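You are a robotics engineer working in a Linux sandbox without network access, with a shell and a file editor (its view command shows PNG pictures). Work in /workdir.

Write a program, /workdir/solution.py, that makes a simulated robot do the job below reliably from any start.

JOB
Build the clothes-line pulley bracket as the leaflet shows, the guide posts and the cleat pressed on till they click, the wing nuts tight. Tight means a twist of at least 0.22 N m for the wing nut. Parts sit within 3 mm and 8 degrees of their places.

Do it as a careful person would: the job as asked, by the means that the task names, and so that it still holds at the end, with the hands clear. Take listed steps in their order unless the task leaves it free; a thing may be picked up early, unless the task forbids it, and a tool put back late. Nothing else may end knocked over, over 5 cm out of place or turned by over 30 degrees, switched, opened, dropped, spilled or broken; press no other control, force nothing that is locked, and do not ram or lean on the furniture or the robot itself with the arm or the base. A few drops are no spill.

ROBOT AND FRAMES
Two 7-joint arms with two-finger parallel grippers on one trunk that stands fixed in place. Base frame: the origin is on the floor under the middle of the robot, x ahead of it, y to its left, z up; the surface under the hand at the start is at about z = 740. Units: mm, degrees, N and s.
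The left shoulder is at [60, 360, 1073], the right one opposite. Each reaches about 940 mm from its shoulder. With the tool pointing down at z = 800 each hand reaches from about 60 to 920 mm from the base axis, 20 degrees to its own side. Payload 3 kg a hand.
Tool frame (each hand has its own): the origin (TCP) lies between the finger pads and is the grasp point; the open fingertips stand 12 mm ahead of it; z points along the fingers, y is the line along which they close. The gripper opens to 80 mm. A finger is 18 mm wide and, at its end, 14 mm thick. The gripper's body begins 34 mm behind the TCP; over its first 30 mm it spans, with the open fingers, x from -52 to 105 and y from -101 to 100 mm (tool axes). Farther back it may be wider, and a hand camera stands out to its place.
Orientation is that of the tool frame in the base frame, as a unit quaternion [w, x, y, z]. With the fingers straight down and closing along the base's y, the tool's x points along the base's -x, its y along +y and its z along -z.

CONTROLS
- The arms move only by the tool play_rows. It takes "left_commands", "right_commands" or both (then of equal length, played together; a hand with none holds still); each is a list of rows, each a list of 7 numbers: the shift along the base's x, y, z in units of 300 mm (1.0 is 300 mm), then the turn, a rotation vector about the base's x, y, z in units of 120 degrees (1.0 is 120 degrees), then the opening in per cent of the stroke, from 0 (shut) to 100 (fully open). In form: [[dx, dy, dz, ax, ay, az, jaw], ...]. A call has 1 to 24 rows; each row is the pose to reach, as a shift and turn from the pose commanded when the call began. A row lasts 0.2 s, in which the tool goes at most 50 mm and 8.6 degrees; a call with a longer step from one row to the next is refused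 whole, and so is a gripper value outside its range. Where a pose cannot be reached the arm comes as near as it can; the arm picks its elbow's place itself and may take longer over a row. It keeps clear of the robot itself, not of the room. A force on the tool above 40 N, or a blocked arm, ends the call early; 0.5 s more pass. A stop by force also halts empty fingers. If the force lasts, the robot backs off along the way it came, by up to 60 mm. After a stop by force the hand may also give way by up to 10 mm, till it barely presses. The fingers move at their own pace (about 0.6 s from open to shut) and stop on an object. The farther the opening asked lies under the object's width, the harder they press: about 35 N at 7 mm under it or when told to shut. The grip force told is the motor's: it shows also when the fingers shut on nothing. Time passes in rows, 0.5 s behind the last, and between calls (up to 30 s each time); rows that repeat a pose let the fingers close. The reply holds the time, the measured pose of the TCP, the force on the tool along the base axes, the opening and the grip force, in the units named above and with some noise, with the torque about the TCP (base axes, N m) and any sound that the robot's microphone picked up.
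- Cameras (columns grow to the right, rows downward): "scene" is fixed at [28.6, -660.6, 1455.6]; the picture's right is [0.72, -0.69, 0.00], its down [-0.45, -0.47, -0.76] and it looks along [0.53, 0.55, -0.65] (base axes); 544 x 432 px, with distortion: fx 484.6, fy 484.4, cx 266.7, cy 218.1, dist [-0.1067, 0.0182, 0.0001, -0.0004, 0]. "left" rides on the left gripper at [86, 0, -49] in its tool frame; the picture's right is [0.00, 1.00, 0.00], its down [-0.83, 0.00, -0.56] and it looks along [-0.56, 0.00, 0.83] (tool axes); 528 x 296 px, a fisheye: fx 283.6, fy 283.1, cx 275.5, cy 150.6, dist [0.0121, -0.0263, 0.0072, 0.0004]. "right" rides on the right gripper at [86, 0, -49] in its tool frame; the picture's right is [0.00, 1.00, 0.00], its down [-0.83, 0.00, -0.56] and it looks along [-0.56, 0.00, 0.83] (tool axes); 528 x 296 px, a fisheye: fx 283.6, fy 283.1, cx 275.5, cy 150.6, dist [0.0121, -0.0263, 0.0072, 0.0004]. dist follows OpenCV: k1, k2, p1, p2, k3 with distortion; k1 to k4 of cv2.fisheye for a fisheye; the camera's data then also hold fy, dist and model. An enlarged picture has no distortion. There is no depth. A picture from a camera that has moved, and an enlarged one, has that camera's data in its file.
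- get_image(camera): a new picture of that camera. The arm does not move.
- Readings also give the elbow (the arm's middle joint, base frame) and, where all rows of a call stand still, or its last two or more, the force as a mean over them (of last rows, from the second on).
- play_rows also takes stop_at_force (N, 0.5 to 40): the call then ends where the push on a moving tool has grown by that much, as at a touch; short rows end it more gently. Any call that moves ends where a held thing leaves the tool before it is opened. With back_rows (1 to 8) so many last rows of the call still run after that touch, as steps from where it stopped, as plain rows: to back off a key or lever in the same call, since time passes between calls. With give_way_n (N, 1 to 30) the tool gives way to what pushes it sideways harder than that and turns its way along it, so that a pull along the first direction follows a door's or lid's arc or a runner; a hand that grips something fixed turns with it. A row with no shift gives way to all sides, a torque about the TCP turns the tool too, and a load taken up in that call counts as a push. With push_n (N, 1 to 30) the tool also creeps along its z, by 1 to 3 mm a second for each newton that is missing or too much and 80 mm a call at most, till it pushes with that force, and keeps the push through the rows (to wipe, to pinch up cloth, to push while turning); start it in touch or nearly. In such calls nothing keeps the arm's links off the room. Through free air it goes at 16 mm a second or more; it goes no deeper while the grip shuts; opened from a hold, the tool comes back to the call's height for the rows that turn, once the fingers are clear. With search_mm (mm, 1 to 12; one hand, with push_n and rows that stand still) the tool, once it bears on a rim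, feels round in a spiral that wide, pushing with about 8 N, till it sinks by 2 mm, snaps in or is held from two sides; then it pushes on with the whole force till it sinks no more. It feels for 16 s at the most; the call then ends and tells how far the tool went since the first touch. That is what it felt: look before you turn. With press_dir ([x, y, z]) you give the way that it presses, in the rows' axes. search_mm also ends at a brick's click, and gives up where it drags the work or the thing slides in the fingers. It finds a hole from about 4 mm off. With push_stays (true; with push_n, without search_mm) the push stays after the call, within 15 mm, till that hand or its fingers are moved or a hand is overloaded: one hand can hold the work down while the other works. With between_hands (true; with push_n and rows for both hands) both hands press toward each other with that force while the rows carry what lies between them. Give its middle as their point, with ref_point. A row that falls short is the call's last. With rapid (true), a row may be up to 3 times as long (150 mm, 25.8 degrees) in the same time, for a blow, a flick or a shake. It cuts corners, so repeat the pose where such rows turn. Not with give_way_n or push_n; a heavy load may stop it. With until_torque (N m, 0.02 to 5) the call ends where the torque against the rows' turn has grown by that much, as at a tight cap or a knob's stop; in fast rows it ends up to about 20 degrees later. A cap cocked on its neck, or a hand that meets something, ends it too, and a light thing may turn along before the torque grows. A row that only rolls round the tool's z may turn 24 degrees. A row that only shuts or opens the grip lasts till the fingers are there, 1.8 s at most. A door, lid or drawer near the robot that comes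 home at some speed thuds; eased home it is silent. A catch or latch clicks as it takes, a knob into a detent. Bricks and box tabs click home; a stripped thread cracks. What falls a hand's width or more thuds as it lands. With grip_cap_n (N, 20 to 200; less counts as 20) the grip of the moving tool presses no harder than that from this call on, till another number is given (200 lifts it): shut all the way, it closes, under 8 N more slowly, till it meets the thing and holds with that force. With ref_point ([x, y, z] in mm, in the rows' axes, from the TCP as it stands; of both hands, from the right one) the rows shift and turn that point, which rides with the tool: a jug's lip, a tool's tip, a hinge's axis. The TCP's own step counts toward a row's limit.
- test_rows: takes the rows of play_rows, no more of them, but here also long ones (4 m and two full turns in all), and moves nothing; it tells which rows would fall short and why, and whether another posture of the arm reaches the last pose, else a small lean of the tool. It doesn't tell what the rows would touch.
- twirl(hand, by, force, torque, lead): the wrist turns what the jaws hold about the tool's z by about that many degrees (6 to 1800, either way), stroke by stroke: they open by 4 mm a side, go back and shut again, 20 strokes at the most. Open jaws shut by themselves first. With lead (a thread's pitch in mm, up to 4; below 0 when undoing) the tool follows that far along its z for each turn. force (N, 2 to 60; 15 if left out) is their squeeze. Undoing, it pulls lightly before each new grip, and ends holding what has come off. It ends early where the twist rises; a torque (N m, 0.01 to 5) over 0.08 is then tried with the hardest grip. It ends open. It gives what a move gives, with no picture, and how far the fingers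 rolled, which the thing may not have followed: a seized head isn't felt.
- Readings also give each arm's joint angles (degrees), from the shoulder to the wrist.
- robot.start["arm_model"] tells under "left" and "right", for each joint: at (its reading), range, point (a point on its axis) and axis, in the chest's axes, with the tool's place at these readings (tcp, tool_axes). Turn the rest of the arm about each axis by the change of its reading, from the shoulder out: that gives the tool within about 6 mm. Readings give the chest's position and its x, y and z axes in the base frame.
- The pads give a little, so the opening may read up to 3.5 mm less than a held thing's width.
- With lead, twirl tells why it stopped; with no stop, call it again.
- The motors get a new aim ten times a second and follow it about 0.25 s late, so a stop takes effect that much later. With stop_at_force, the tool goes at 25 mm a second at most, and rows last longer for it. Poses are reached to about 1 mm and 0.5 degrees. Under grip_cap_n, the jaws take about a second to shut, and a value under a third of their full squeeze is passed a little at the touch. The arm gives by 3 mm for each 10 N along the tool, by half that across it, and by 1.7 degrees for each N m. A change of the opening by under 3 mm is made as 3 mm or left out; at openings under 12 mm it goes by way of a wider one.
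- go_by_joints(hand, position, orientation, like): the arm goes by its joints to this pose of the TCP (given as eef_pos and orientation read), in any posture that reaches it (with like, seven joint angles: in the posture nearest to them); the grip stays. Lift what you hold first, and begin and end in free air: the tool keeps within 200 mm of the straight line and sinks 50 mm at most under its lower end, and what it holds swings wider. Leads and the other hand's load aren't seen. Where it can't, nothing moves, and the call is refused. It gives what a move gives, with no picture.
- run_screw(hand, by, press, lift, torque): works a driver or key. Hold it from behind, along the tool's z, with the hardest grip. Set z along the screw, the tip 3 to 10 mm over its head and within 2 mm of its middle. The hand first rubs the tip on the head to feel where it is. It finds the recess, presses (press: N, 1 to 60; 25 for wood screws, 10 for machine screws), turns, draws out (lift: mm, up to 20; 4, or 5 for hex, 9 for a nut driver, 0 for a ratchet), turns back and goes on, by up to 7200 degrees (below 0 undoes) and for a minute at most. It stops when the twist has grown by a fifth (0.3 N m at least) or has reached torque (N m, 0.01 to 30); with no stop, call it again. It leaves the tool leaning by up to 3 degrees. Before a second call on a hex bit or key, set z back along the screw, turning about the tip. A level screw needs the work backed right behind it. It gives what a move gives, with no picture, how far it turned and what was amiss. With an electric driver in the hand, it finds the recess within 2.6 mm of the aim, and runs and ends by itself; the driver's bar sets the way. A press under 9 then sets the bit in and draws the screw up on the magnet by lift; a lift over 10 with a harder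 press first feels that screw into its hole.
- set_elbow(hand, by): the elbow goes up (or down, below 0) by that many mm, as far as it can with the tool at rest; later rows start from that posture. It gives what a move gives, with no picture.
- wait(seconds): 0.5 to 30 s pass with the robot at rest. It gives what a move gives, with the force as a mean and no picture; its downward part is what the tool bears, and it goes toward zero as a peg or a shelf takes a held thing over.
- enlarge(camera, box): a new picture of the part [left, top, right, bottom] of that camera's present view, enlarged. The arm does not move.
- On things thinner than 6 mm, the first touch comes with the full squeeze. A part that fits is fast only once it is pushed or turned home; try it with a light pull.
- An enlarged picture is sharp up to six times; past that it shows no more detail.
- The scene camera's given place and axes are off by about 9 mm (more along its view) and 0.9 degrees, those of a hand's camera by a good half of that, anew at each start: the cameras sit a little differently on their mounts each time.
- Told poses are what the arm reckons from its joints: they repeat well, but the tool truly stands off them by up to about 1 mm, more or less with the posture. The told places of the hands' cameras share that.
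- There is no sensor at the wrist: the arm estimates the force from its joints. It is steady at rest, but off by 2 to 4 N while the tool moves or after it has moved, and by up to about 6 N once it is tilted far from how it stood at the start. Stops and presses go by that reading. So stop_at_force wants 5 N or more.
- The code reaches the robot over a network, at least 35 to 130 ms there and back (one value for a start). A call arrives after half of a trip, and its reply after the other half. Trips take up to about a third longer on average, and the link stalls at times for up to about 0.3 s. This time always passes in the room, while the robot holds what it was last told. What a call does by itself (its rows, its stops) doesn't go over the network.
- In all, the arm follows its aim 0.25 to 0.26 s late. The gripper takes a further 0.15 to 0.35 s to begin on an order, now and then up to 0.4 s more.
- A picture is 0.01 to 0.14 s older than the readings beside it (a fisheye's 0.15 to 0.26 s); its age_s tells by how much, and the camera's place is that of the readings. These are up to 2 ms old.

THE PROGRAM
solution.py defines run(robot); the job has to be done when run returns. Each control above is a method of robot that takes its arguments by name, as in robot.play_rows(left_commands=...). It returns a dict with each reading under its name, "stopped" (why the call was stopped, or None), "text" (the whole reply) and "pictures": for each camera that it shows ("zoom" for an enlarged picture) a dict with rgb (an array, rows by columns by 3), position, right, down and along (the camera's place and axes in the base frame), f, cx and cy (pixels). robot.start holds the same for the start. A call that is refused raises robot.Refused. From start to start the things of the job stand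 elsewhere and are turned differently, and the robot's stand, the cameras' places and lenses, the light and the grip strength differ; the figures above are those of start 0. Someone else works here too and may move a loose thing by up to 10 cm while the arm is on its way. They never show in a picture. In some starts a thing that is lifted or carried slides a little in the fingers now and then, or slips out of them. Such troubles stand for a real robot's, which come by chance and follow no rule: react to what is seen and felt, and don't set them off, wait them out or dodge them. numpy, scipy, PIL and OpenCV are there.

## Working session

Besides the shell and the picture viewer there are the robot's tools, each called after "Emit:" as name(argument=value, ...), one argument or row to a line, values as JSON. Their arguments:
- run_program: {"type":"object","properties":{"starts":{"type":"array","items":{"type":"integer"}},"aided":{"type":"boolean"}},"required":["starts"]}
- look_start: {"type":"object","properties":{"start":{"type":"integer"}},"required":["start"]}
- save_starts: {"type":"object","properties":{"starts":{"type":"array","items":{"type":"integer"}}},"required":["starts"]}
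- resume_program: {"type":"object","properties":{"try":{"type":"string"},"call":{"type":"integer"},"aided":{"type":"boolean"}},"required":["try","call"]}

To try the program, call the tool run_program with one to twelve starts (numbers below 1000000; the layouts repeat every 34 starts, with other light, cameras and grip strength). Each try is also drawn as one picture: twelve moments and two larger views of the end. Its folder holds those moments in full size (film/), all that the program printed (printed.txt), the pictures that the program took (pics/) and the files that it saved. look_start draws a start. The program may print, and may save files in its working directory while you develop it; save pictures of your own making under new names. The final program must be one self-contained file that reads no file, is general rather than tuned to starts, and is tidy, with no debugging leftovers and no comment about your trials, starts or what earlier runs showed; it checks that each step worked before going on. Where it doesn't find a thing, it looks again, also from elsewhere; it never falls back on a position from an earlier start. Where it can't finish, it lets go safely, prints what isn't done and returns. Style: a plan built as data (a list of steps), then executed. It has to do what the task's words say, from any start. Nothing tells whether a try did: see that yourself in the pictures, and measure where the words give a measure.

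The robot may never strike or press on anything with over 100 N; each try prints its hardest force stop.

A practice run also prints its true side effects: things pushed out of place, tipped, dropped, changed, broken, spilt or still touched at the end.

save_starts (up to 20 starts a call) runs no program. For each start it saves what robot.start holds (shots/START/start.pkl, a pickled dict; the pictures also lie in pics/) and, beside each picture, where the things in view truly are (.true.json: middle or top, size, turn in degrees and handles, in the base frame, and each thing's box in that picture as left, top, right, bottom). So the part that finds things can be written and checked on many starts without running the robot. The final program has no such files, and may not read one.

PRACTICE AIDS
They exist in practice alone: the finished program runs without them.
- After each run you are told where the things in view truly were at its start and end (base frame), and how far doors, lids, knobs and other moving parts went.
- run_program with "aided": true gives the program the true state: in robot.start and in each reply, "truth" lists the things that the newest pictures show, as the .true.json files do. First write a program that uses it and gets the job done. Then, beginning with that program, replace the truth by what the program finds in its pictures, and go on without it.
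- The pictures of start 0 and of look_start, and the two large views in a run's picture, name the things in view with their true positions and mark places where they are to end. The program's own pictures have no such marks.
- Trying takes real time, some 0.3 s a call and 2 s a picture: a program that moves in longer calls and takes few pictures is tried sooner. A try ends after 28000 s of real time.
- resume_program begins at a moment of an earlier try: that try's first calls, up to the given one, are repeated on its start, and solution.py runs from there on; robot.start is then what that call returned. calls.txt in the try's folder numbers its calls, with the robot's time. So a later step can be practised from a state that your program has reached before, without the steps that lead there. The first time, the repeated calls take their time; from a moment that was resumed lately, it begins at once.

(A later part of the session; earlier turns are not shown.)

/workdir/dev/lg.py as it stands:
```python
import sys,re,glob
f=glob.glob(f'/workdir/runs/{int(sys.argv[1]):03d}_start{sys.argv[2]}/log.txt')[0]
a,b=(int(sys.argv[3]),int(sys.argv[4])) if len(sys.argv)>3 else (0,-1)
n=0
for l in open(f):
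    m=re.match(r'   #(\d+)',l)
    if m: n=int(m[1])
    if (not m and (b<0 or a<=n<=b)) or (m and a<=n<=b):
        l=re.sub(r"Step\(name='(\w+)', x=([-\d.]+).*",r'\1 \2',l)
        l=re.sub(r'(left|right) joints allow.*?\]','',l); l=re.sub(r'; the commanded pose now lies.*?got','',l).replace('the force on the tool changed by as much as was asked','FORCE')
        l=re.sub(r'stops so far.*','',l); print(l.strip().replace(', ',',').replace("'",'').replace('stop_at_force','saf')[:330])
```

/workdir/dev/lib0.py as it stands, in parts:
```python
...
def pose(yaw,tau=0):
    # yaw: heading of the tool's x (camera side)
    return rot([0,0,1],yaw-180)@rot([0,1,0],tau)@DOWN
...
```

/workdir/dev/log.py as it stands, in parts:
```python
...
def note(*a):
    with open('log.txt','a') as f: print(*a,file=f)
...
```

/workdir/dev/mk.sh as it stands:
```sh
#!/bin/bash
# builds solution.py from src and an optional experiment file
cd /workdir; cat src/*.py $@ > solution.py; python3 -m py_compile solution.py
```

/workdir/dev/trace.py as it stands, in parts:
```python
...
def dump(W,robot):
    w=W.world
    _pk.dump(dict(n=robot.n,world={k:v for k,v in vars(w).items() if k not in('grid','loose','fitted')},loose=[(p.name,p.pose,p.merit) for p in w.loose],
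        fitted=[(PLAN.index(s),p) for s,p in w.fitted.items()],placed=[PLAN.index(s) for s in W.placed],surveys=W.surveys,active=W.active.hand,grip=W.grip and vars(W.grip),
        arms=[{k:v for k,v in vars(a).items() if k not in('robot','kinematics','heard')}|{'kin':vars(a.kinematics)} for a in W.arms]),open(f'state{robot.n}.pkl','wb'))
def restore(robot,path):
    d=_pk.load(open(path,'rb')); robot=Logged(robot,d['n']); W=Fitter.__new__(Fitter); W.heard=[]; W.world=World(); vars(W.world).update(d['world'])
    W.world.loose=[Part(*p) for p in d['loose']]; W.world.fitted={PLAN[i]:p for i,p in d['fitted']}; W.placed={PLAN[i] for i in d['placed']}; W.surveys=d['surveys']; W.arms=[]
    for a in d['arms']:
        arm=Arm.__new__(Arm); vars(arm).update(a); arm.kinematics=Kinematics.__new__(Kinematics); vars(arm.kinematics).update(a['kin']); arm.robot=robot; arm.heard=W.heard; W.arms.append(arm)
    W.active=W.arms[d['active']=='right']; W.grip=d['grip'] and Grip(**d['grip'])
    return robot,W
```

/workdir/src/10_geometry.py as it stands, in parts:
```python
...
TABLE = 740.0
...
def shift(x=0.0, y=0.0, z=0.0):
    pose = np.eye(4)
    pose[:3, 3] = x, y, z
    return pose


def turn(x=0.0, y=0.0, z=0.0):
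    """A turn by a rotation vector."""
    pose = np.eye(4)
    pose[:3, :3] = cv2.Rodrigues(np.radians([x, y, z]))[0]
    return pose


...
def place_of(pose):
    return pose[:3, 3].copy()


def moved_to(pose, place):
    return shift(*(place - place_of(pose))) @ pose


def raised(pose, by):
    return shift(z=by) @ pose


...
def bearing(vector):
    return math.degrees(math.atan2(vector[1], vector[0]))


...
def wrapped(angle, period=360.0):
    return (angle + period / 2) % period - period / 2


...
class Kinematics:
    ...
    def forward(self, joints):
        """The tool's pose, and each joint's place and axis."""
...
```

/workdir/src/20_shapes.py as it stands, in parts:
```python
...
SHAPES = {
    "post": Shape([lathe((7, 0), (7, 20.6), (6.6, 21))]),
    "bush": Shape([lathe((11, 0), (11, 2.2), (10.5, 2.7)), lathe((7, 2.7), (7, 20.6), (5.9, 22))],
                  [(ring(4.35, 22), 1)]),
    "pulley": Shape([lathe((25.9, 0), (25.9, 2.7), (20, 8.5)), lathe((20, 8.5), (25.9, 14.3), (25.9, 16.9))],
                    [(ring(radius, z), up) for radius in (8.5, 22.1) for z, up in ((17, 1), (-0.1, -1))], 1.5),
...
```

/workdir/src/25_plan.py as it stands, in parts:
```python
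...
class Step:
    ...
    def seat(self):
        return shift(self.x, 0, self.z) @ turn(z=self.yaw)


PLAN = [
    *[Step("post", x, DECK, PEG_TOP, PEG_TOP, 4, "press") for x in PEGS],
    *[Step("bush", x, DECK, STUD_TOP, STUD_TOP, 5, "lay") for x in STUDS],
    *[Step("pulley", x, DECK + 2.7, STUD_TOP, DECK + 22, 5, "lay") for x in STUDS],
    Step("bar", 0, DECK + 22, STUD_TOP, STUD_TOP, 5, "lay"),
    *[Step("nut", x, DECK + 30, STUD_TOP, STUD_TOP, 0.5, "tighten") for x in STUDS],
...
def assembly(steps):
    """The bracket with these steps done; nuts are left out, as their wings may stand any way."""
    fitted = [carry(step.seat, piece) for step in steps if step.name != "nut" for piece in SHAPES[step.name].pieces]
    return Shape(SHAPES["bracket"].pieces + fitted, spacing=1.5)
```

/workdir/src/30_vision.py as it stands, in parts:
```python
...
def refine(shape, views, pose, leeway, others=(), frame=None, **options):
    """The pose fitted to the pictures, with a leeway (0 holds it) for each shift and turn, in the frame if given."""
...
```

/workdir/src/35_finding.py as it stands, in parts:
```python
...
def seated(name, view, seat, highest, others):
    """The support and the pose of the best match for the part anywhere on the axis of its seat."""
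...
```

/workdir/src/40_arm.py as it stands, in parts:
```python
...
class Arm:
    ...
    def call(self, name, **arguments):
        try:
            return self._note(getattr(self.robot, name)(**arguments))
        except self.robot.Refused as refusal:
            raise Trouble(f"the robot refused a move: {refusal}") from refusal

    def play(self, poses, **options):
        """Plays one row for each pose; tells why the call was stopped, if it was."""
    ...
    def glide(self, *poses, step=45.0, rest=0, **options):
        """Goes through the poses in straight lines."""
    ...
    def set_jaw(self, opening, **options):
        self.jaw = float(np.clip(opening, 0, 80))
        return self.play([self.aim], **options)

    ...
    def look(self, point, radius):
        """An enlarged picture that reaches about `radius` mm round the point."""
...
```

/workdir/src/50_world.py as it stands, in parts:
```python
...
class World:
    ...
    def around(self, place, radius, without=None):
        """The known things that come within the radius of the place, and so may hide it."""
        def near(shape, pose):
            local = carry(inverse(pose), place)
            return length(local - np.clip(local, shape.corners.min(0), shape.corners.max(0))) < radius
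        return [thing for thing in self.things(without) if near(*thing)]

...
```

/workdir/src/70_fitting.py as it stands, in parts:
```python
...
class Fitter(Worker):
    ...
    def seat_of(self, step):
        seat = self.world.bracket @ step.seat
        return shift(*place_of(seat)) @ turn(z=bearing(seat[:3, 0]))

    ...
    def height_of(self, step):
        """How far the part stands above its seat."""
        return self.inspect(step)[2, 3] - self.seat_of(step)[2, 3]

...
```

```bash
cd /workdir/dev; python3 lg.py 13 0 474 520; ls ../runs/013_start0 ../runs/013_start0/pics | head -40
```

```text
#475 706.1 l play1  p=[494.3,-16.0,890.7] F=[-0.4,0.1,0.7] M=-0.07 w=39.6 g=0.1
#476 709.0 l go_b  p=[330.1,520.3,1080.5] F=[-0.9,-0.7,1.5] M=-0.03 w=39.6 g=0.1
#477 712.0 r go_b  p=[661.8,-151.4,889.9] F=[-1.2,-0.4,-1.5] M=-0.02 w=79.8 g=0.0
#478 zoom right
measure nut True 0.92 (662.7,-161.3,748.4|yaw-179.4 lean90.0 to91)
#479 715.9 r go_b  p=[329.8,-520.1,1080.5] F=[0.6,-0.1,0.7] M=-0.1 w=79.8 g=0.1
#480 719.5 l go_b  p=[662.8,-140.7,889.8] F=[-0.3,2.1,1.7] M=0.03 w=39.6 g=0.0
#481 zoom left
measure nut True 0.90 (662.7,-161.4,748.4|yaw-179.9 lean90.0 to90)
#482 721.0 l play1  p=[662.8,-140.6,890.0] F=[-0.7,0.8,1.4] M=0.04 w=54.6 g=0.0
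#483 722.4 l play4  p=[662.3,-140.7,779.1] F=[0.8,-0.3,2.0] M=-0.05 w=54.6 g=0.1
#484 725.0 l play10 {saf: 7.0} p=[662.4,-140.8,754.8] F=[0.0,-1.7,2.6] M=0.08 w=54.6 g=0.1
#485 726.8 l play1  p=[662.3,-140.8,754.8] F=[-0.1,-1.8,2.5] M=0.08 w=38.4 g=35.1
#486 728.1 l play3  p=[662.2,-141.1,890.6] F=[-0.5,-1.2,0.7] M=-0.06 w=38.4 g=35.1
pick left nut tilt -14 w=38.4
#487 730.0 l go_b  p=[542.4,-141.7,980.3] F=[0.2,-1.1,0.8] M=-0.05 w=38.4 g=35.2
#488 732.1 l go_b  p=[362.5,-62.6,890.4] F=[0.2,0.4,-1.1] M=-0.11 w=38.4 g=35.3
#489 733.5 l play4  p=[361.7,-62.4,787.1] F=[0.3,0.8,1.6] M=-0.09 w=38.4 g=35.1
#490 736.5 l play10 {saf: 6} p=[362.0,-62.9,765.3] F=[1.0,1.2,1.4] M=-0.04 w=38.4 g=35.3 stopped in row 10 (left hand): FORCE
#491 737.7 l play1  p=[362.0,-62.8,765.3] F=[1.2,1.1,1.0] M=-0.05 w=54.6 g=0.0
#492 738.9 l play3  p=[361.7,-62.8,890.5] F=[2.3,1.4,0.2] M=0.0 w=54.6 g=0.0
put (363.7,-60.0,740.0|yaw150.0 lean0.0 to0)
#493 742.0 l go_b  p=[363.8,-60.0,890.3] F=[-0.8,-1.1,1.5] M=-0.06 w=54.6 g=0.1
#494 zoom left
measure nut True 0.79 (357.5,-63.7,740.0|yaw150.3 lean0.0 to0)
#495 746.2 l go_b  p=[357.5,-63.6,890.2] F=[-0.1,-0.5,0.7] M=-0.02 w=54.6 g=0.1
#496 zoom left
measure nut True 0.87 (357.8,-62.9,740.0|yaw150.7 lean0.0 to0)
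#497 747.3 l play1  p=[357.5,-63.6,890.3] F=[-0.2,-0.4,0.7] M=-0.02 w=54.6 g=0.1
#498 748.7 l play4  p=[357.6,-62.3,783.2] F=[0.1,-0.4,0.1] M=-0.04 w=54.6 g=0.1
#499 751.4 l play10 {saf: 7.0} p=[357.5,-62.7,759.0] F=[0.4,-0.3,1.3] M=-0.15 w=54.6 g=0.0
#500 753.1 l play1  p=[357.4,-62.7,759.1] F=[0.4,-0.2,1.3] M=-0.16 w=38.7 g=35.5
#501 754.3 l play3  p=[357.9,-62.2,890.2] F=[-0.3,-0.1,0.5] M=-0.11 w=38.7 g=35.2
pick left nut tilt 0 w=38.7
JOINTS [ 40.  26.  -2. 127.   2.  27.  33.] [-164.  -99. -164.    6. -164.  -33. -209.] [164.  99. 164. 174. 164. 179. 119.]
#502 757.5 l go_b  p=[495.5,24.5,890.6] F=[0.7,-1.8,1.3] M=-0.09 w=38.7 g=34.8
#503 zoom left
in_hand nut 0.86 [-1.1,0.1,-0.3,0.0,-1.1,0.0]
#504 zoom left
measure_bracket (493.3,-16.2,741.1|yaw-93.0 lean0.4 to-11)
#505 760.1 l play3  p=[494.5,23.8,836.8] F=[0.5,0.1,0.6] M=-0.04 w=38.7 g=35.5
#506 zoom left
measure_bracket (493.4,-16.5,740.8|yaw-93.0 lean0.5 to-13)
#507 761.8 l play2  p=[494.7,24.0,832.6] F=[0.3,0.4,0.3] M=-0.03 w=38.7 g=35.1
#508 zoom left
in_hand nut 0.91 [-0.9,0.1,-0.2,0.0,-0.8,0.1]
#509 764.5 l play10 {saf: 7} p=[495.0,23.1,816.6] F=[0.4,-0.5,2.5] M=0.02 w=38.7 g=34.9 stopped in row 9 (left hand): FORCE
insert foot above seat 7.4
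#510 zoom left
../runs/013_start0:
calls.txt
film
film.png
log.txt
pics
printed.txt
solution.py
state501.pkl
state509.pkl

../runs/013_start0/pics:
523_zoom.json
523_zoom.png
527_zoom.json
527_zoom.png
530_zoom.json
530_zoom.png
544_zoom.json
544_zoom.png
546_zoom.json
546_zoom.png
553_zoom.json
553_zoom.png
554_zoom.json
554_zoom.png
557_zoom.json
557_zoom.png
559_zoom.json
559_zoom.png
561_zoom.json
561_zoom.png
```

```bash
cd /workdir/dev; cat > exp6.py <<'E'

def run(robot):
    robot,W=restore(robot,'/workdir/runs/013_start0/state509.pkl')
    step=[s for s in PLAN if s.name=='nut'][1]; arm=W.active
    note('axis7',arm.kinematics.forward(arm.joints)[2][6].round(2))
    axis=place_of(arm.pose@W.grip.held)
    def rolled(pose,a,dz): return shift(*axis)@shift(z=dz)@turn(z=a)@shift(*-axis)@pose
    arm.aim=raised(arm.aim,-1)
    # first: what is left of the roll range
    a=min(180,112-arm.joints[6]); note('first',a)
    p=arm.aim; n=int(a/20)+1
    arm.play([rolled(p,-a*(k+1)/n,-1.25*a/360*(k+1)/n) for k in range(n)],until_torque=0.3)
    for s in range(16):
        arm.set_jaw(48); p=arm.aim
        arm.play([rolled(p,180*(k+1)/8,0) for k in range(8)])
        if s%3==0:
            v=arm.look(axis+(0,0,8),40); seat=W.seat_of(step); seated('nut',v,seat,11,W.world.around(place_of(seat),70))
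        arm.set_jaw(0); p=arm.aim
        if arm.play([rolled(p,-180*(k+1)/12,-.625*(k+1)/12) for k in range(12)],until_torque=0.3): break
    note('yaw',bearing(arm.pose[:3,0]),bearing(p[:3,0]))
    arm.call('wait',seconds=1); dump(W,robot)
    arm.set_jaw(48); arm.glide(raised(arm.aim,55),rest=1); W.grip=None; W.height_of(step)
    print('done',robot.n,robot.t)
E
bash mk.sh dev/log.py dev/trace.py dev/exp6.py
```

```text
(no output)
```

Emit:
resume_program(
  try="013_start0",
  call=509,
)

```text
start 0: the program ran to its end; ended at 789 s after 15 calls; force stops 0; side effects: none; picture: runs/014_start0/film.png
truly, at the start (base frame, mm): pulley bracket arm middle [492.0, -14.0, 771.0], turned -93.0 degrees; keeper bar middle [619.0, 44.0, 758.0], turned -106.0 degrees; flanged bush middle [405.0, -185.0, 751.0], turned -95.0 degrees; line pulley middle [723.0, 162.0, 748.0], turned 140.0 degrees; flanged bush middle [624.0, -189.0, 751.0], turned -86.0 degrees; line pulley middle [337.0, 192.0, 748.0], turned 87.0 degrees; flanged bush middle [797.0, -433.0, 751.0], turned -66.0 degrees; line pulley middle [653.0, 336.0, 748.0], turned -107.0 degrees; flanged bush middle [391.0, -375.0, 751.0], turned -71.0 degrees; line pulley middle [873.0, 294.0, 748.0], turned 84.0 degrees; wing nut middle [663.0, -358.0, 748.0], turned 154.0 degrees; wing nut middle [665.0, -151.0, 748.0], turned -180.0 degrees; wing nut middle [712.0, -240.0, 748.0], turned 169.0 degrees; wing nut middle [527.0, -379.0, 748.0], turned 92.0 degrees; guide post middle [459.0, 269.0, 747.0], turned -34.0 degrees; guide post middle [768.0, 360.0, 747.0], turned 127.0 degrees
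truly, at the end (base frame, mm): pulley bracket arm middle [495.0, -15.0, 771.0], turned -93.0 degrees; keeper bar middle [495.0, -17.0, 786.0], turned -93.0 degrees; line pulley middle [497.0, 24.0, 771.0], turned 95.0 degrees; line pulley middle [501.0, 104.0, 771.0], turned 102.0 degrees; line pulley middle [493.0, -56.0, 771.0], turned -167.0 degrees; line pulley middle [489.0, -136.0, 771.0], turned -96.0 degrees; wing nut middle [663.0, -358.0, 748.0], turned 154.0 degrees; wing nut middle [497.0, 24.0, 807.0], turned -34.0 degrees; wing nut middle [712.0, -240.0, 748.0], turned 169.0 degrees; wing nut middle [527.0, -379.0, 748.0], turned 92.0 degrees; line cleat middle [857.0, -287.0, 747.0], turned 25.0 degrees; wooden bar rest middle [618.0, 44.0, 747.0], turned -106.0 degrees; pulley bracket leaflet middle [881.0, -11.0, 873.0], turned -89.0 degrees; fuse box cover middle [588.0, -545.0, 771.0], turned -89.0 degrees
done 524 787.9
```

```bash
cd /workdir/dev; python3 lg.py 14 0 509 530
```

```text
#510 765.9 l play4 {until_torque: 0.3} p=[496.1,24.2,816.5] F=[0.4,-0.1,0.7] M=-0.01 w=38.7 g=34.9
#511 766.9 l play1  p=[496.1,24.1,816.6] F=[-0.2,-0.7,1.0] M=0.01 w=48.6 g=0.1
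#512 769.3 l play8  p=[495.3,21.8,815.8] F=[-1.6,0.0,0.5] M=-0.14 w=48.6 g=0.0
#513 zoom left
seated nut 0.89 [0.5,0.2,7.2,0.0,0.0,100.9]
#514 771.9 l play1  p=[495.9,22.2,815.9] F=[-0.9,-0.2,0.2] M=-0.19 w=38.7 g=34.4
#515 776.9 l play12 {until_torque: 0.3} p=[495.9,23.8,815.7] F=[-0.4,-0.7,1.8] M=-0.04 w=38.7 g=35.0
#516 778.1 l play1  p=[495.6,24.0,815.6] F=[-0.9,0.0,1.2] M=0.05 w=48.6 g=0.0
#517 780.4 l play8  p=[496.8,23.5,815.6] F=[-1.1,-0.2,0.9] M=-0.14 w=48.6 g=0.0
#518 782.2 l play1  p=[495.7,23.2,815.9] F=[-0.5,-0.6,1.5] M=-0.21 w=38.7 g=35.0
#519 783.9 l play12 {until_torque: 0.3} p=[495.6,23.2,815.8] F=[-0.5,-0.7,0.8] M=-0.14 w=38.7 g=34.7 stopped in row 4 (left hand): the torque grew by the amount asked; the commanded pose is now the measured one
yaw -123.69329113074664 -81.77870647774927
#520 785.5 r wait {seconds: 1} p=[330.3,-520.0,1080.3] F=[-0.3,0.2,-0.5] M=0.04 w=79.8 g=0.0
#521 786.7 l play1  p=[495.6,23.2,815.8] F=[-0.4,-0.1,0.5] M=-0.09 w=48.6 g=0.1
#522 787.9 l play3  p=[495.6,23.1,870.6] F=[-0.1,-0.3,0.7] M=-0.05 w=48.6 g=0.2
#523 zoom left
measure_bracket (493.8,-16.4,740.8|yaw-92.9 lean0.6 to-7)
#524 zoom left
seated nut 0.91 [-0.2,0.1,5.8,0.0,0.0,59.0]
```

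```bash
cd /workdir/dev; cat > exp6.py <<'E'

def run(robot):
    robot,W=restore(robot,'/workdir/runs/013_start0/state509.pkl')
    step=[s for s in PLAN if s.name=='nut'][1]; arm=W.active
    axis=place_of(arm.pose@W.grip.held)
    for k in range(4):
        r=arm.call('twirl',hand=arm.hand,by=720,force=15,torque=0.3,lead=1.25); note(r['text'][:900].replace('\n',' | '))
        v=arm.look(axis+(0,0,4),40); seat=W.seat_of(step); seated('nut',v,seat,11,W.world.around(place_of(seat),70))
    arm.aim=arm.pose
    arm.set_jaw(48); arm.glide(raised(arm.aim,55),rest=1); W.grip=None; W.height_of(step)
    print('done',robot.n,robot.t)
E
bash mk.sh dev/log.py dev/trace.py dev/exp6.py
```

```text
(no output)
```

Emit:
resume_program(
  try="013_start0",
  call=509,
)

```text
start 0: the program ran to its end; ended at 943 s after 16 calls; force stops 1, the hardest at 40 N; side effects: none; picture: runs/015_start0/film.png
truly, at the start (base frame, mm): pulley bracket arm middle [492.0, -14.0, 771.0], turned -93.0 degrees; keeper bar middle [619.0, 44.0, 758.0], turned -106.0 degrees; flanged bush middle [405.0, -185.0, 751.0], turned -95.0 degrees; line pulley middle [723.0, 162.0, 748.0], turned 140.0 degrees; flanged bush middle [624.0, -189.0, 751.0], turned -86.0 degrees; line pulley middle [337.0, 192.0, 748.0], turned 87.0 degrees; flanged bush middle [797.0, -433.0, 751.0], turned -66.0 degrees; line pulley middle [653.0, 336.0, 748.0], turned -107.0 degrees; flanged bush middle [391.0, -375.0, 751.0], turned -71.0 degrees; line pulley middle [873.0, 294.0, 748.0], turned 84.0 degrees; wing nut middle [663.0, -358.0, 748.0], turned 154.0 degrees; wing nut middle [665.0, -151.0, 748.0], turned -180.0 degrees; wing nut middle [712.0, -240.0, 748.0], turned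 169.0 degrees; wing nut middle [527.0, -379.0, 748.0], turned 92.0 degrees; guide post middle [459.0, 269.0, 747.0], turned -34.0 degrees; guide post middle [768.0, 360.0, 747.0], turned 127.0 degrees
truly, at the end (base frame, mm): pulley bracket arm middle [495.0, 2.0, 771.0], turned -93.0 degrees; keeper bar middle [496.0, 0.0, 786.0], turned -93.0 degrees; line pulley middle [497.0, 41.0, 771.0], turned 96.0 degrees; line pulley middle [501.0, 121.0, 771.0], turned 103.0 degrees; line pulley middle [494.0, -39.0, 771.0], turned -167.0 degrees; line pulley middle [490.0, -119.0, 771.0], turned -96.0 degrees; wing nut middle [663.0, -358.0, 748.0], turned 154.0 degrees; wing nut middle [497.0, 41.0, 800.0], turned -98.0 degrees; wing nut middle [712.0, -240.0, 748.0], turned 169.0 degrees; wing nut middle [527.0, -379.0, 748.0], turned 92.0 degrees; guide post middle [499.0, 81.0, 771.0], turned 0.0 degrees; guide post middle [495.0, 1.0, 771.0], turned -95.0 degrees; guide post middle [492.0, -79.0, 771.0], turned -137.0 degrees; line cleat middle [857.0, -287.0, 747.0], turned 25.0 degrees; wooden bar rest middle [618.0, 44.0, 747.0], turned -106.0 degrees; pulley bracket leaflet middle [881.0, -11.0, 873.0], turned -89.0 degrees
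done 525 942.3
```

```bash
cd /workdir/dev; grep -v '^time' ../runs/015_start0/log.txt | cut -c1-700; grep '^time' ../runs/015_start0/log.txt | head -1
```

```text
   #510 808.4 l twir {'by': 720, 'force': 15, 'torque': 0.3, 'lead': 1.25} p=[494.6, 23.7, 816.0] F=[-0.6, -1.1, 1.4] M=0.02 w=59.1 g=0.1  stops so far: 1, the hardest at 40 N fingers rolled: 720.0 strokes: 5
   #511 zoom left
seated nut 0.79 [0.0, 0.9, 6.1, 0.0, 0.0, 177.0]
   #512 864.2 l twir {'by': 720, 'force': 15, 'torque': 0.3, 'lead': 1.25} p=[494.8, 23.5, 816.0] F=[-0.5, -2.3, 0.9] M=-0.02 w=59.7 g=0.1  stops so far: 1, the hardest at 40 N fingers rolled: 720.0 strokes: 5
   #513 zoom left
seated nut 0.57 [0.1, 0.5, 4.9, 0.0, 0.0, 171.5]
   #514 919.8 l twir {'by': 720, 'force': 15, 'torque': 0.3, 'lead': 1.25} p=[494.0, 24.3, 818.0] F=[-1.3, -0.2, 0.9] M=-0.03 w=59.1 g=0.1  stops so far: 1, the hardest at 40 N fingers rolled: 720.0 strokes: 5
   #515 zoom left
seated nut 0.51 [0.1, 0.4, 4.5, 0.0, 0.0, 170.9]
   #516 933.4 l twir {'by': 720, 'force': 15, 'torque': 0.3, 'lead': 1.25} p=[493.7, 25.1, 823.7] F=[0.2, 0.2, 1.8] M=-0.07 w=0.0 g=25.3 the force on the tool passed its limit at 40 N (the readings are from after the stop); the commanded pose is now the measured one stops so far: 2, the hardest at 40 N fingers rolled: 31.0 strokes: 1
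   #517 zoom left
seated nut 0.29 [-0.0, 0.0, 7.8, 0.0, 0.0, 121.6]
   #518 936.0 l play1  p=[493.8, 24.9, 823.8] F=[0.4, -0.1, 1.2] M=-0.07 w=48.3 g=0.1  stops so far: 2, the hardest at 40 N
   #519 937.2 l play3  p=[493.7, 24.8, 877.9] F=[-0.5, -0.4, -0.1] M=-0.02 w=48.3 g=0.0  stops so far: 2, the hardest at 40 N
   #520 zoom left
measure_bracket (494.6,-8.1,741.1|yaw-92.4 lean0.3 to-25)
   #521 zoom left
seated nut 0.31 [0.0, -0.1, -2.2, 0.0, 0.0, 3.6]
   #522 940.1 l play1  p=[493.8, 24.8, 888.7] F=[-0.9, 0.5, -0.1] M=-0.07 w=48.3 g=0.1  stops so far: 2, the hardest at 40 N
   #523 942.3 l go_b  p=[496.6, 31.6, 890.5] F=[-1.5, 0.0, 0.8] M=-0.27 w=48.3 g=0.0  stops so far: 2, the hardest at 40 N
   #524 zoom left
measure_bracket (493.8,1.7,739.9|yaw-92.6 lean0.3 to-30)
   #525 zoom left
seated nut 0.94 [-0.1, 0.1, 1.1, 0.0, 0.0, -4.5]
time: 808.4 | left_eef_pos: [494.6, 23.7, 816.0] | left_orientation: [-0.005, 1.0, -0.024, 0.001] | left_force: [-0.6, -1.1, 1.4] | left_mean force: [-0.01, -1.63, 1.18] | left_moment: [0.32, 0.04, 0.02] | left_gripper_width: 59.1 | left_grip_force: 0.1 | left_joint angles: [-0.2, 31.7, 36.1, 124.9, -34.9, 33.8, -121.0] | left_elbow: [283.1, 311.8, 1306.8] | right_eef_pos: [330.3, -520.1, 1080.3] | right_orientation: [-0.001, 0.001, 1.0, 0.001] | right_force: [-0.8, -0.5, -0.3] | right_mean force: [-0.72, -0.6, -0.33] | right_moment: [0.03, 0.01, -0.08] | right_gripper_width: 79.8 | right_grip_force: 0.1 | right_joint angles: [-30.2, -43.9, -0.4, 156.4, -0.3, 67.7, -30.3] | right_elbow: [-78.1, -280.0, 1357.9] | chest position: [0.0, 0.1, 1073.2] | chest axes: [[1.0, 0.0, 0.0], [0.0, 1.0, 0.0], [0.0, 0.0, 1.0]] | stops so far: 1, the hardest at 40 N | fingers rolled: 720.0 | strokes: 5
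```

```bash
cd /workdir/dev; cat > exp6.py <<'E'

def run(robot):
    robot,W=restore(robot,'/workdir/runs/013_start0/state509.pkl')
    step=[s for s in PLAN if s.name=='nut'][1]; arm=W.active
    axis=place_of(arm.pose@W.grip.held)
    def rolled(pose,a,dz): return shift(*axis)@shift(z=dz)@turn(z=a)@shift(*-axis)@pose
    p=arm.aim; a=79; n=4
    arm.play([rolled(p,-a*(k+1)/n,-1.25*a/360*(k+1)/n) for k in range(n)]); total=79; hits=0
    for s in range(16):
        arm.set_jaw(48); p=arm.aim
        arm.play([rolled(p,180*(k+1)/8,0) for k in range(8)])
        v=arm.look(axis+(0,0,4),40); seat=W.seat_of(step); h=seated('nut',v,seat,11,W.world.around(place_of(seat),70))[1][2,3]-seat[2,3]
        note('TOTAL',total,'h',round(h,2)); dump(W,robot)
        arm.aim=raised(arm.aim,0); arm.glide(moved_to(arm.aim,np.r_[arm.aim[:2,3],seat[2,3]+h+19]))
        arm.set_jaw(0); p=arm.aim
        if h>2.0:
            arm.play([rolled(p,-180*(k+1)/8,-.7*(k+1)/8) for k in range(8)]); total+=180
        else:
            for k in range(12):
                arm.play([rolled(p,-15*(k+1),-.7*(k+1)/12)]*2); total+=15
                note('T',total,arm.moment.tolist(),'lag',round(wrapped(bearing(arm.pose[:3,0])-bearing(arm.aim[:3,0])),2),W.heard)
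                hits+=arm.moment[2]>.35
                if hits>=3: break
        if hits>=3: break
    dump(W,robot)
    arm.set_jaw(48); arm.glide(raised(arm.aim,55),rest=1); W.grip=None; W.height_of(step)
    print('done',robot.n,robot.t)
E
bash mk.sh dev/log.py dev/trace.py dev/exp6.py
```

```text
(no output)
```

Emit:
resume_program(
  try="013_start0",
  call=509,
)

```text
start 0: the program crashed; ended at 915 s after 116 calls; force stops 0; side effects: line nut1 is still touched; picture: runs/016_start0/film.png
truly, at the start (base frame, mm): pulley bracket arm middle [492.0, -14.0, 771.0], turned -93.0 degrees; keeper bar middle [619.0, 44.0, 758.0], turned -106.0 degrees; flanged bush middle [405.0, -185.0, 751.0], turned -95.0 degrees; line pulley middle [723.0, 162.0, 748.0], turned 140.0 degrees; flanged bush middle [624.0, -189.0, 751.0], turned -86.0 degrees; line pulley middle [337.0, 192.0, 748.0], turned 87.0 degrees; flanged bush middle [797.0, -433.0, 751.0], turned -66.0 degrees; line pulley middle [653.0, 336.0, 748.0], turned -107.0 degrees; flanged bush middle [391.0, -375.0, 751.0], turned -71.0 degrees; line pulley middle [873.0, 294.0, 748.0], turned 84.0 degrees; wing nut middle [663.0, -358.0, 748.0], turned 154.0 degrees; wing nut middle [665.0, -151.0, 748.0], turned -180.0 degrees; wing nut middle [712.0, -240.0, 748.0], turned 169.0 degrees; wing nut middle [527.0, -379.0, 748.0], turned 92.0 degrees; guide post middle [459.0, 269.0, 747.0], turned -34.0 degrees; guide post middle [768.0, 360.0, 747.0], turned 127.0 degrees
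truly, at the end (base frame, mm): pulley bracket arm middle [494.0, -19.0, 771.0], turned -93.0 degrees; keeper bar middle [494.0, -21.0, 786.0], turned -92.0 degrees; line pulley middle [496.0, 20.0, 771.0], turned 96.0 degrees; line pulley middle [500.0, 100.0, 771.0], turned 103.0 degrees; line pulley middle [493.0, -60.0, 771.0], turned -167.0 degrees; line pulley middle [489.0, -141.0, 771.0], turned -95.0 degrees; wing nut middle [663.0, -358.0, 748.0], turned 154.0 degrees; wing nut middle [496.0, 20.0, 800.0], turned -105.0 degrees; wing nut middle [712.0, -240.0, 748.0], turned 169.0 degrees; wing nut middle [527.0, -379.0, 748.0], turned 92.0 degrees; guide post middle [498.0, 60.0, 771.0], turned 1.0 degrees; guide post middle [494.0, -20.0, 771.0], turned -95.0 degrees; guide post middle [491.0, -100.0, 771.0], turned -136.0 degrees; line cleat middle [857.0, -287.0, 747.0], turned 25.0 degrees; wooden bar rest middle [618.0, 44.0, 747.0], turned -106.0 degrees; pulley bracket leaflet middle [881.0, -11.0, 873.0], turned -89.0 degrees
Traceback (most recent call last):
  File "solution.py", line 878, in call
    return self._note(getattr(self.robot, name)(**arguments))
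                      ~~~~~~~~~~~~~~~~~~~~~~~~~^^^^^^^^^^^^^
  File "solution.py", line 1644, in g
    try: r=f(**k)
           ~^^^^^
Refused: row 1 steps farther than a row can; nothing moved

The above exception was the direct cause of the following exception:

Traceback (most recent call last):
  File "solution.py", line 1714, in run
    arm.play([rolled(p,-15*(k+1),-.7*(k+1)/12)]*2); total+=15
    ~~~~~~~~^^^^^^^^^^^^^^^^^^^^^^^^^^^^^^^^^^^^^^
  File "solution.py", line 886, in play
    reply = self.call("play_rows", **{f"{self.hand}_commands": np.array(rows).tolist()}, **options)
  File "solution.py", line 880, in call
    raise Trouble(f"the robot refused a move: {refusal}") from refusal
<run_path>.Trouble: the robot refused a move: row 1 steps farther than a row can; nothing moved
```

```bash
cd /workdir/dev; python3 lg.py 16 0 | cut -c1-120 | head -120
```

```text
seated nut 0.88 [-0.5,-0.1,7.5,0.0,0.0,101.2]
TOTAL 79 h 7.47
seated nut 0.88 [0.2,0.2,6.6,0.0,0.0,100.2]
TOTAL 259 h 6.6
seated nut 0.90 [-0.0,0.2,5.8,0.0,0.0,99.8]
TOTAL 439 h 5.84
seated nut 0.86 [0.2,0.3,5.4,0.0,0.0,99.4]
TOTAL 619 h 5.43
seated nut 0.92 [-0.3,0.1,4.4,0.0,0.0,99.0]
TOTAL 799 h 4.43
seated nut 0.87 [-0.1,0.2,4.1,0.0,0.0,98.0]
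TOTAL 979 h 4.09
seated nut 0.88 [-0.6,0.0,3.3,0.0,0.0,98.7]
TOTAL 1159 h 3.25
seated nut 0.86 [-0.0,0.2,2.4,0.0,0.0,96.0]
TOTAL 1339 h 2.42
seated nut 0.88 [-0.2,0.1,1.9,0.0,0.0,95.7]
TOTAL 1519 h 1.85
T 1534 [0.0,0.15,0.06] lag 0.17 []
T 1549 [-0.06,0.07,-0.07] lag 0.22 []
T 1564 [0.11,0.01,0.02] lag -0.04 []
T 1579 [0.12,0.22,-0.06] lag -0.1 []
T 1594 [0.31,0.26,0.02] lag -0.06 []
T 1609 [0.0,0.07,0.01] lag 0.0 []
T 1624 [0.04,-0.06,0.06] lag 0.33 []
T 1639 [-0.03,-0.01,-0.03] lag 0.3 []
T 1654 [0.11,0.13,0.08] lag 0.25 []
T 1669 [0.06,0.1,-0.08] lag 0.28 []
T 1684 [0.17,0.06,0.07] lag 0.23 []
T 1699 [0.26,0.08,-0.04] lag 0.09 []
seated nut 0.87 [0.2,0.2,2.0,0.0,0.0,95.2]
TOTAL 1699 h 1.96
T 1714 [0.22,-0.02,-0.03] lag 0.17 []
T 1729 [0.05,-0.03,-0.17] lag 0.06 []
T 1744 [0.13,0.04,0.04] lag -0.04 []
T 1759 [0.14,0.04,-0.06] lag 0.05 []
T 1774 [0.02,0.13,-0.1] lag 0.05 []
T 1789 [0.11,0.05,-0.15] lag 0.24 []
T 1804 [0.3,0.0,0.05] lag 0.33 []
T 1819 [0.3,-0.03,-0.02] lag 0.19 []
T 1834 [0.17,0.12,0.03] lag 0.15 []
T 1849 [0.04,0.09,-0.02] lag 0.03 []
T 1864 [0.0,0.15,-0.08] lag -0.18 []
T 1879 [0.0,-0.02,0.14] lag 0.09 []
seated nut 0.89 [0.1,0.1,0.4,0.0,0.0,95.4]
TOTAL 1879 h 0.43
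T 1894 [0.13,-0.14,0.06] lag 0.17 []
T 1909 [0.09,-0.2,-0.12] lag 0.06 []
T 1924 [0.05,0.03,-0.03] lag 0.06 []
T 1939 [0.04,-0.11,0.03] lag 0.04 []
T 1954 [0.08,0.12,0.04] lag -0.06 []
T 1969 [0.14,0.18,0.01] lag -0.11 []
T 1984 [0.21,0.1,-0.13] lag 0.1 []
T 1999 [0.13,0.02,0.0] lag 0.19 []
T 2014 [0.02,0.05,-0.05] lag 0.15 []
T 2029 [-0.05,0.1,-0.03] lag -0.08 []
T 2044 [-0.02,-0.1,0.0] lag 0.14 []
T 2059 [0.23,-0.16,0.0] lag -0.16 []
seated nut 0.82 [0.6,0.1,0.2,0.0,0.0,94.0]
TOTAL 2059 h 0.22
T 2074 [0.08,0.22,0.08] lag 0.33 []
T 2089 [0.07,-0.06,0.05] lag 0.06 []
T 2104 [-0.05,-0.01,-0.11] lag 0.06 []
T 2119 [0.21,0.19,0.0] lag 0.04 []
T 2134 [0.24,0.11,0.01] lag -0.18 []
T 2149 [-0.17,0.12,-0.01] lag 0.0 []
T 2164 [-0.1,0.0,0.23] lag 0.67 []
T 2179 [-0.11,0.04,0.5] lag 0.77 []
T 2194 [-0.03,0.19,0.03] lag 0.51 []
T 2209 [0.28,0.2,-0.05] lag 0.0 []
```

```bash
cd /workdir/dev; python3 lg.py 16 0 609 630 | cut -c1-330; grep -n 'play2' ../runs/016_start0/log.txt | awk '{print $10,$11,$12,$13}' | tail -3
```

```text
#609 896.7 l play2  p=[496.0,24.4,807.9] F=[-0.9,0.6,4.4] M=0.0 w=38.4 g=34.6
T 2059 [0.23,-0.16,0.0] lag -0.16 []
#610 897.9 l play1  p=[496.0,24.4,807.8] F=[-1.2,-0.5,1.9] M=0.03 w=48.3 g=0.0
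#611 900.2 l play8  p=[496.3,22.5,807.6] F=[-1.0,0.1,1.4] M=-0.01 w=48.3 g=0.1
#612 zoom left
seated nut 0.82 [0.6,0.1,0.2,0.0,0.0,94.0]
TOTAL 2059 h 0.22
#613 902.1 l play1  p=[496.4,22.3,807.4] F=[-0.6,0.0,2.1] M=-0.05 w=48.3 g=0.0
#614 903.8 l play1  p=[496.2,22.3,807.9] F=[-0.2,0.8,1.8] M=-0.02 w=38.4 g=34.7
#615 904.8 l play2  p=[496.0,22.3,807.9] F=[-0.2,-0.5,0.8] M=0.08 w=38.4 g=34.2
T 2074 [0.08,0.22,0.08] lag 0.33 []
#616 905.8 l play2  p=[495.8,22.2,807.9] F=[-0.5,0.8,1.6] M=0.05 w=38.4 g=35.0
T 2089 [0.07,-0.06,0.05] lag 0.06 []
#617 906.9 l play2  p=[495.6,22.3,807.8] F=[-0.6,1.1,-0.1] M=-0.11 w=38.4 g=35.1
T 2104 [-0.05,-0.01,-0.11] lag 0.06 []
#618 907.9 l play2  p=[495.5,22.5,807.8] F=[0.1,-1.0,1.0] M=0.0 w=38.4 g=34.5
T 2119 [0.21,0.19,0.0] lag 0.04 []
#619 908.9 l play2  p=[495.3,22.7,807.8] F=[-0.4,-0.1,0.0] M=0.01 w=38.4 g=35.2
T 2134 [0.24,0.11,0.01] lag -0.18 []
#620 909.9 l play2  p=[495.3,23.0,807.7] F=[-0.5,0.8,2.2] M=-0.01 w=38.4 g=34.9
T 2149 [-0.17,0.12,-0.01] lag 0.0 []
#621 910.9 l play2  p=[495.3,23.3,807.7] F=[-0.7,-0.5,1.0] M=0.23 w=38.4 g=34.6
T 2164 [-0.1,0.0,0.23] lag 0.67 []
#622 912.0 l play2  p=[495.7,23.4,807.7] F=[0.1,2.2,4.5] M=0.5 w=38.4 g=35.2
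T 2179 [-0.11,0.04,0.5] lag 0.77 []
#623 913.0 l play2  p=[495.8,23.5,807.6] F=[2.4,-1.3,4.5] M=0.03 w=38.1 g=34.3
T 2194 [-0.03,0.19,0.03] lag 0.51 []
#624 915.1 l play2  p=[495.4,25.5,807.2] F=[1.6,0.5,2.7] M=-0.05 w=24.0 g=34.8 stopped in row 2 (left hand): the held thing left the tool; the commanded pose is now the measured one
T 2209 [0.28,0.2,-0.05] lag 0.0 []
#625 play_rows REFUSED row 1 steps farther than a row can; nothing moved
2.2, 4.5] M=0.5 w=38.4
-1.3, 4.5] M=0.03 w=38.1
0.5, 2.7] M=-0.05 w=24.0
```

```bash
cd /workdir/dev; cat > exp6.py <<'E'

def run(robot):
    robot,W=restore(robot,'/workdir/runs/016_start0/state612.pkl')
    step=[s for s in PLAN if s.name=='nut'][1]; arm=W.active; seat=W.seat_of(step)
    axis=np.array([495.7,23.4,0]); axis=place_of(arm.aim@W.grip.held)
    def rolled(pose,a,dz=0): return shift(*axis)@shift(z=dz)@turn(z=a)@shift(*-axis)@pose
    def read(tag,n=8,look=True):
        ms=[];ls=[]
        for k in range(n):
            arm.call('wait',seconds=.5); ms.append(arm.moment[2]); ls.append(wrapped(bearing(arm.pose[:3,0])-bearing(arm.aim[:3,0])))
        y=None
        if look:
            v=arm.look(seat[:3,3]+(0,0,10),40); s,p=seated('nut',v,seat,2,W.world.around(place_of(seat),70)); y=round(bearing(p[:3,0])%180,1),round(s,2)
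        note('R',tag,'M %.3f sd %.3f lag %.2f sd %.2f'%(np.mean(ms),np.std(ms),np.mean(ls),np.std(ls)),'nut',y,'hand %.1f'%((bearing(arm.pose[:3,1]))%180),arm.width,W.heard)
    read('open'); arm.set_jaw(0); read('shut'); p=arm.aim
    arm.play([rolled(p,-a) for a in (20,40,60,80,88)]); read(88)
    for a in range(92,117,3):
        arm.play([rolled(p,-a)]); read(a)
    arm.set_jaw(48); read('open')
    arm.glide(raised(arm.aim,25)); arm.set_jaw(20); p=rolled(arm.aim,90)
    arm.play([rolled(arm.aim,a) for a in (22,45,67,90)]); arm.glide(raised(p,-25),step=4,stop_at_force=7); p=arm.aim; read('spanner'); dump(W,robot)
    for a in range(20,75,2):
        if arm.play([rolled(p,-a)]) or W.heard: break
        read(a,4,a%6==0)
    read('end'); arm.glide(raised(arm.aim,55),rest=1); W.grip=None; W.height_of(step)
    print('done',robot.n,robot.t)
E
bash mk.sh dev/log.py dev/trace.py dev/exp6.py; ls ../runs/016_start0/*.pkl | tail -3
```

```text
../runs/016_start0/state578.pkl
../runs/016_start0/state595.pkl
../runs/016_start0/state612.pkl
```

Emit:
resume_program(
  try="016_start0",
  call=612,
)

```text
start 0: the program crashed; ended at 1214 s after 302 calls; force stops 0; side effects: none; picture: runs/017_start0/film.png
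truly, at the start (base frame, mm): pulley bracket arm middle [492.0, -14.0, 771.0], turned -93.0 degrees; keeper bar middle [619.0, 44.0, 758.0], turned -106.0 degrees; flanged bush middle [405.0, -185.0, 751.0], turned -95.0 degrees; line pulley middle [723.0, 162.0, 748.0], turned 140.0 degrees; flanged bush middle [624.0, -189.0, 751.0], turned -86.0 degrees; line pulley middle [337.0, 192.0, 748.0], turned 87.0 degrees; flanged bush middle [797.0, -433.0, 751.0], turned -66.0 degrees; line pulley middle [653.0, 336.0, 748.0], turned -107.0 degrees; flanged bush middle [391.0, -375.0, 751.0], turned -71.0 degrees; line pulley middle [873.0, 294.0, 748.0], turned 84.0 degrees; wing nut middle [663.0, -358.0, 748.0], turned 154.0 degrees; wing nut middle [665.0, -151.0, 748.0], turned -180.0 degrees; wing nut middle [712.0, -240.0, 748.0], turned 169.0 degrees; wing nut middle [527.0, -379.0, 748.0], turned 92.0 degrees; guide post middle [459.0, 269.0, 747.0], turned -34.0 degrees; guide post middle [768.0, 360.0, 747.0], turned 127.0 degrees
truly, at the end (base frame, mm): pulley bracket arm middle [488.0, -14.0, 771.0], turned -103.0 degrees; keeper bar middle [488.0, -16.0, 786.0], turned -103.0 degrees; line pulley middle [497.0, 24.0, 771.0], turned 85.0 degrees; line pulley middle [515.0, 101.0, 771.0], turned 92.0 degrees; line pulley middle [479.0, -54.0, 771.0], turned -177.0 degrees; line pulley middle [461.0, -132.0, 771.0], turned -106.0 degrees; wing nut middle [663.0, -358.0, 748.0], turned 154.0 degrees; wing nut middle [497.0, 24.0, 800.0], turned -145.0 degrees; wing nut middle [712.0, -240.0, 748.0], turned 169.0 degrees; wing nut middle [527.0, -379.0, 748.0], turned 92.0 degrees; guide post middle [506.0, 63.0, 771.0], turned -10.0 degrees; guide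 post middle [488.0, -15.0, 771.0], turned -106.0 degrees; guide post middle [469.0, -93.0, 771.0], turned -147.0 degrees; line cleat middle [857.0, -287.0, 747.0], turned 25.0 degrees; wooden bar rest middle [618.0, 44.0, 747.0], turned -106.0 degrees; pulley bracket leaflet middle [881.0, -11.0, 873.0], turned -89.0 degrees
Traceback (most recent call last):
  File "solution.py", line 1719, in run
    read('end'); arm.glide(raised(arm.aim,55),rest=1); W.grip=None; W.height_of(step)
                                                                    ~~~~~~~~~~~^^^^^^
  File "solution.py", line 1587, in height_of
    return self.inspect(step)[2, 3] - self.seat_of(step)[2, 3]
           ~~~~~~~~~~~~^^^^^^
  File "solution.py", line 1575, in inspect
    self.measure_bracket(step)
    ~~~~~~~~~~~~~~~~~~~~^^^^^^
  File "solution.py", line 1665, in w
    r=f(*a,**k)
  File "solution.py", line 1519, in measure_bracket
    raise Trouble("the bracket is not where it was")
<run_path>.Trouble: the bracket is not where it was
```

```bash
cd /workdir/dev; grep '^R\|measure_b' ../runs/017_start0/log.txt | cut -c1-150
```

```text
R open M -0.045 sd 0.005 lag 0.01 sd 0.00 nut (1.5, 0.81) hand 8.0 48.3 []
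R shut M -0.062 sd 0.004 lag 0.01 sd 0.00 nut (2.4, 0.85) hand 8.0 38.4 []
R 88 M -0.134 sd 0.057 lag 0.08 sd 0.00 nut (94.7, 0.94) hand 100.1 38.4 []
R 92 M 0.075 sd 0.064 lag 0.42 sd 0.04 nut (91.2, 0.95) hand 96.4 38.4 []
R 95 M -0.056 sd 0.037 lag 0.19 sd 0.00 nut (89.1, 0.93) hand 93.2 38.4 []
R 98 M -0.087 sd 0.080 lag -0.02 sd 0.00 nut (85.8, 0.91) hand 90.0 38.1 []
R 101 M -0.031 sd 0.074 lag 0.34 sd 0.00 nut (82.5, 0.94) hand 87.4 38.1 []
R 104 M -0.101 sd 0.119 lag 0.36 sd 0.00 nut (79.7, 0.92) hand 84.4 38.1 []
R 107 M -0.016 sd 0.125 lag 0.35 sd 0.09 nut (76.9, 0.91) hand 81.3 38.4 []
R 110 M -0.019 sd 0.129 lag 0.41 sd 0.11 nut (74.7, 0.95) hand 78.3 38.4 []
R 113 M 0.092 sd 0.128 lag 0.09 sd 0.08 nut (73.1, 0.93) hand 75.1 38.4 []
R 116 M 0.081 sd 0.099 lag 0.23 sd 0.12 nut (71.8, 0.93) hand 72.2 38.4 []
R open M 0.087 sd 0.004 lag 0.15 sd 0.00 nut (71.8, 0.93) hand 72.2 48.6 []
R spanner M -0.045 sd 0.005 lag 0.16 sd 0.00 nut (72.7, 0.91) hand 162.2 19.5 []
R 20 M -0.048 sd 0.004 lag 0.29 sd 0.00 nut None hand 142.3 19.5 []
R 22 M 0.082 sd 0.004 lag 0.29 sd 0.00 nut None hand 140.3 19.5 []
R 24 M -0.005 sd 0.005 lag 0.14 sd 0.00 nut (71.9, 0.93) hand 138.2 19.5 []
R 26 M 0.023 sd 0.004 lag 0.14 sd 0.00 nut None hand 136.2 19.5 []
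R 28 M -0.017 sd 0.004 lag 0.28 sd 0.00 nut None hand 134.3 19.5 []
R 30 M -0.130 sd 0.000 lag 0.07 sd 0.00 nut (71.8, 0.9) hand 132.1 19.5 []
R 32 M -0.010 sd 0.000 lag 0.11 sd 0.00 nut None hand 130.1 19.5 []
R 34 M 0.045 sd 0.005 lag 0.15 sd 0.00 nut None hand 128.2 19.5 []
R 36 M 0.107 sd 0.004 lag 0.34 sd 0.00 nut (71.6, 0.9) hand 126.4 19.5 []
R 38 M 0.178 sd 0.004 lag -0.05 sd 0.00 nut None hand 124.0 19.8 []
R 40 M 0.125 sd 0.005 lag 0.25 sd 0.00 nut None hand 122.3 19.8 []
R 42 M 0.040 sd 0.000 lag 0.25 sd 0.00 nut (65.1, 0.94) hand 120.3 19.8 []
R 44 M -0.107 sd 0.004 lag 0.22 sd 0.00 nut None hand 118.2 19.8 []
R 46 M -0.100 sd 0.007 lag 0.33 sd 0.00 nut None hand 116.3 19.8 []
R 48 M 0.100 sd 0.000 lag 0.22 sd 0.00 nut (58.9, 0.94) hand 114.2 19.8 []
R 50 M 0.105 sd 0.005 lag 0.13 sd 0.00 nut None hand 112.1 19.8 []
R 52 M 0.000 sd 0.000 lag 0.13 sd 0.00 nut None hand 110.1 19.8 []
R 54 M 0.542 sd 0.037 lag 0.89 sd 0.10 nut (54.4, 0.91) hand 108.8 17.1 []
R 56 M -0.117 sd 0.004 lag 0.19 sd 0.00 nut None hand 106.2 20.1 []
R 58 M 0.085 sd 0.005 lag 0.46 sd 0.00 nut None hand 104.5 20.4 []
R 60 M 0.693 sd 0.031 lag 1.45 sd 0.05 nut (50.9, 0.94) hand 103.4 17.7 []
R 62 M 0.542 sd 0.036 lag 1.26 sd 0.09 nut None hand 101.1 17.1 []
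R 64 M 0.020 sd 0.000 lag 0.12 sd 0.00 nut None hand 98.1 20.1 []
R 66 M 0.140 sd 0.000 lag 0.52 sd 0.00 nut (46.8, 0.94) hand 96.5 20.4 []
R 68 M -0.108 sd 0.004 lag 0.13 sd 0.05 nut None hand 94.1 20.1 []
R 70 M -0.010 sd 0.000 lag 0.27 sd 0.00 nut None hand 92.3 20.1 []
R 72 M 0.635 sd 0.038 lag 1.24 sd 0.08 nut (38.8, 0.93) hand 91.1 17.7 []
R 74 M 0.200 sd 0.315 lag 0.69 sd 0.42 nut None hand 88.1 20.1 []
R end M -0.144 sd 0.005 lag 0.03 sd 0.00 nut (35.0, 0.91) hand 88.1 20.1 []
```

```bash
cd /workdir/dev; cat > exp6.py <<'E'

def run(robot):
    robot,W=restore(robot,'/workdir/runs/016_start0/state612.pkl')
    step=[s for s in PLAN if s.name=='nut'][1]; arm=W.active; seat=W.seat_of(step)
    axis=place_of(arm.aim@W.grip.held); W.grip=None; W.world.bracket=raised(W.world.bracket,TABLE-W.world.bracket[2,3])
    def rolled(pose,a,dz=0): return shift(*axis)@shift(z=dz)@turn(z=a)@shift(*-axis)@pose
    def read(tag,n=2,look=True):
        ms=[];ls=[]
        for k in range(n):
            arm.call('wait',seconds=.5); ms.append(arm.moment[2]); ls.append(wrapped(bearing(arm.pose[:3,0])-bearing(arm.aim[:3,0])))
        y=b=None
        if look:
            v=arm.look(seat[:3,3]+(0,0,10),90); s,p=seated('nut',v,W.seat_of(step),2,W.world.around(place_of(seat),70)); y=round(bearing(p[:3,0])%180,1),round(s,2)
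            sh=assembly(tuple(W.world.fitted)); bp=refine(sh,[v],W.world.bracket,(2,2,0,0,0,2),[(SHAPES['nut'],p)]); W.world.bracket=bp; b=round(bearing(bp[:3,0]),2)
        note('R',tag,'M %.2f sd %.2f lag %.2f'%(np.mean(ms),np.std(ms),np.mean(ls)),'nut',y,'br',b,'hand %.1f'%((bearing(arm.pose[:3,0]))%180),arm.width,arm.force,W.heard)
    read('open'); p=arm.aim
    arm.play([rolled(p,-a) for a in (20,40,60,80,95)]); arm.glide(raised(arm.aim,-3)); arm.set_jaw(0); read('shut'); p=arm.aim
    arm.play([rolled(p,-a) for a in (20,40,60,80,88)]); read(88)
    a=88
    while a<190:
        a+=2 if arm.moment[2]>.2 else 4
        if arm.play([rolled(p,-a)]) or W.heard or bearing(W.world.bracket[:3,0])<-100 or arm.joints[6]>112: break
        read(a)
    read('end'); arm.set_jaw(48); read('open'); arm.glide(raised(arm.aim,55),rest=1)
    print('done',robot.n,robot.t)
E
bash mk.sh dev/log.py dev/trace.py dev/exp6.py
```

```text
(no output)
```

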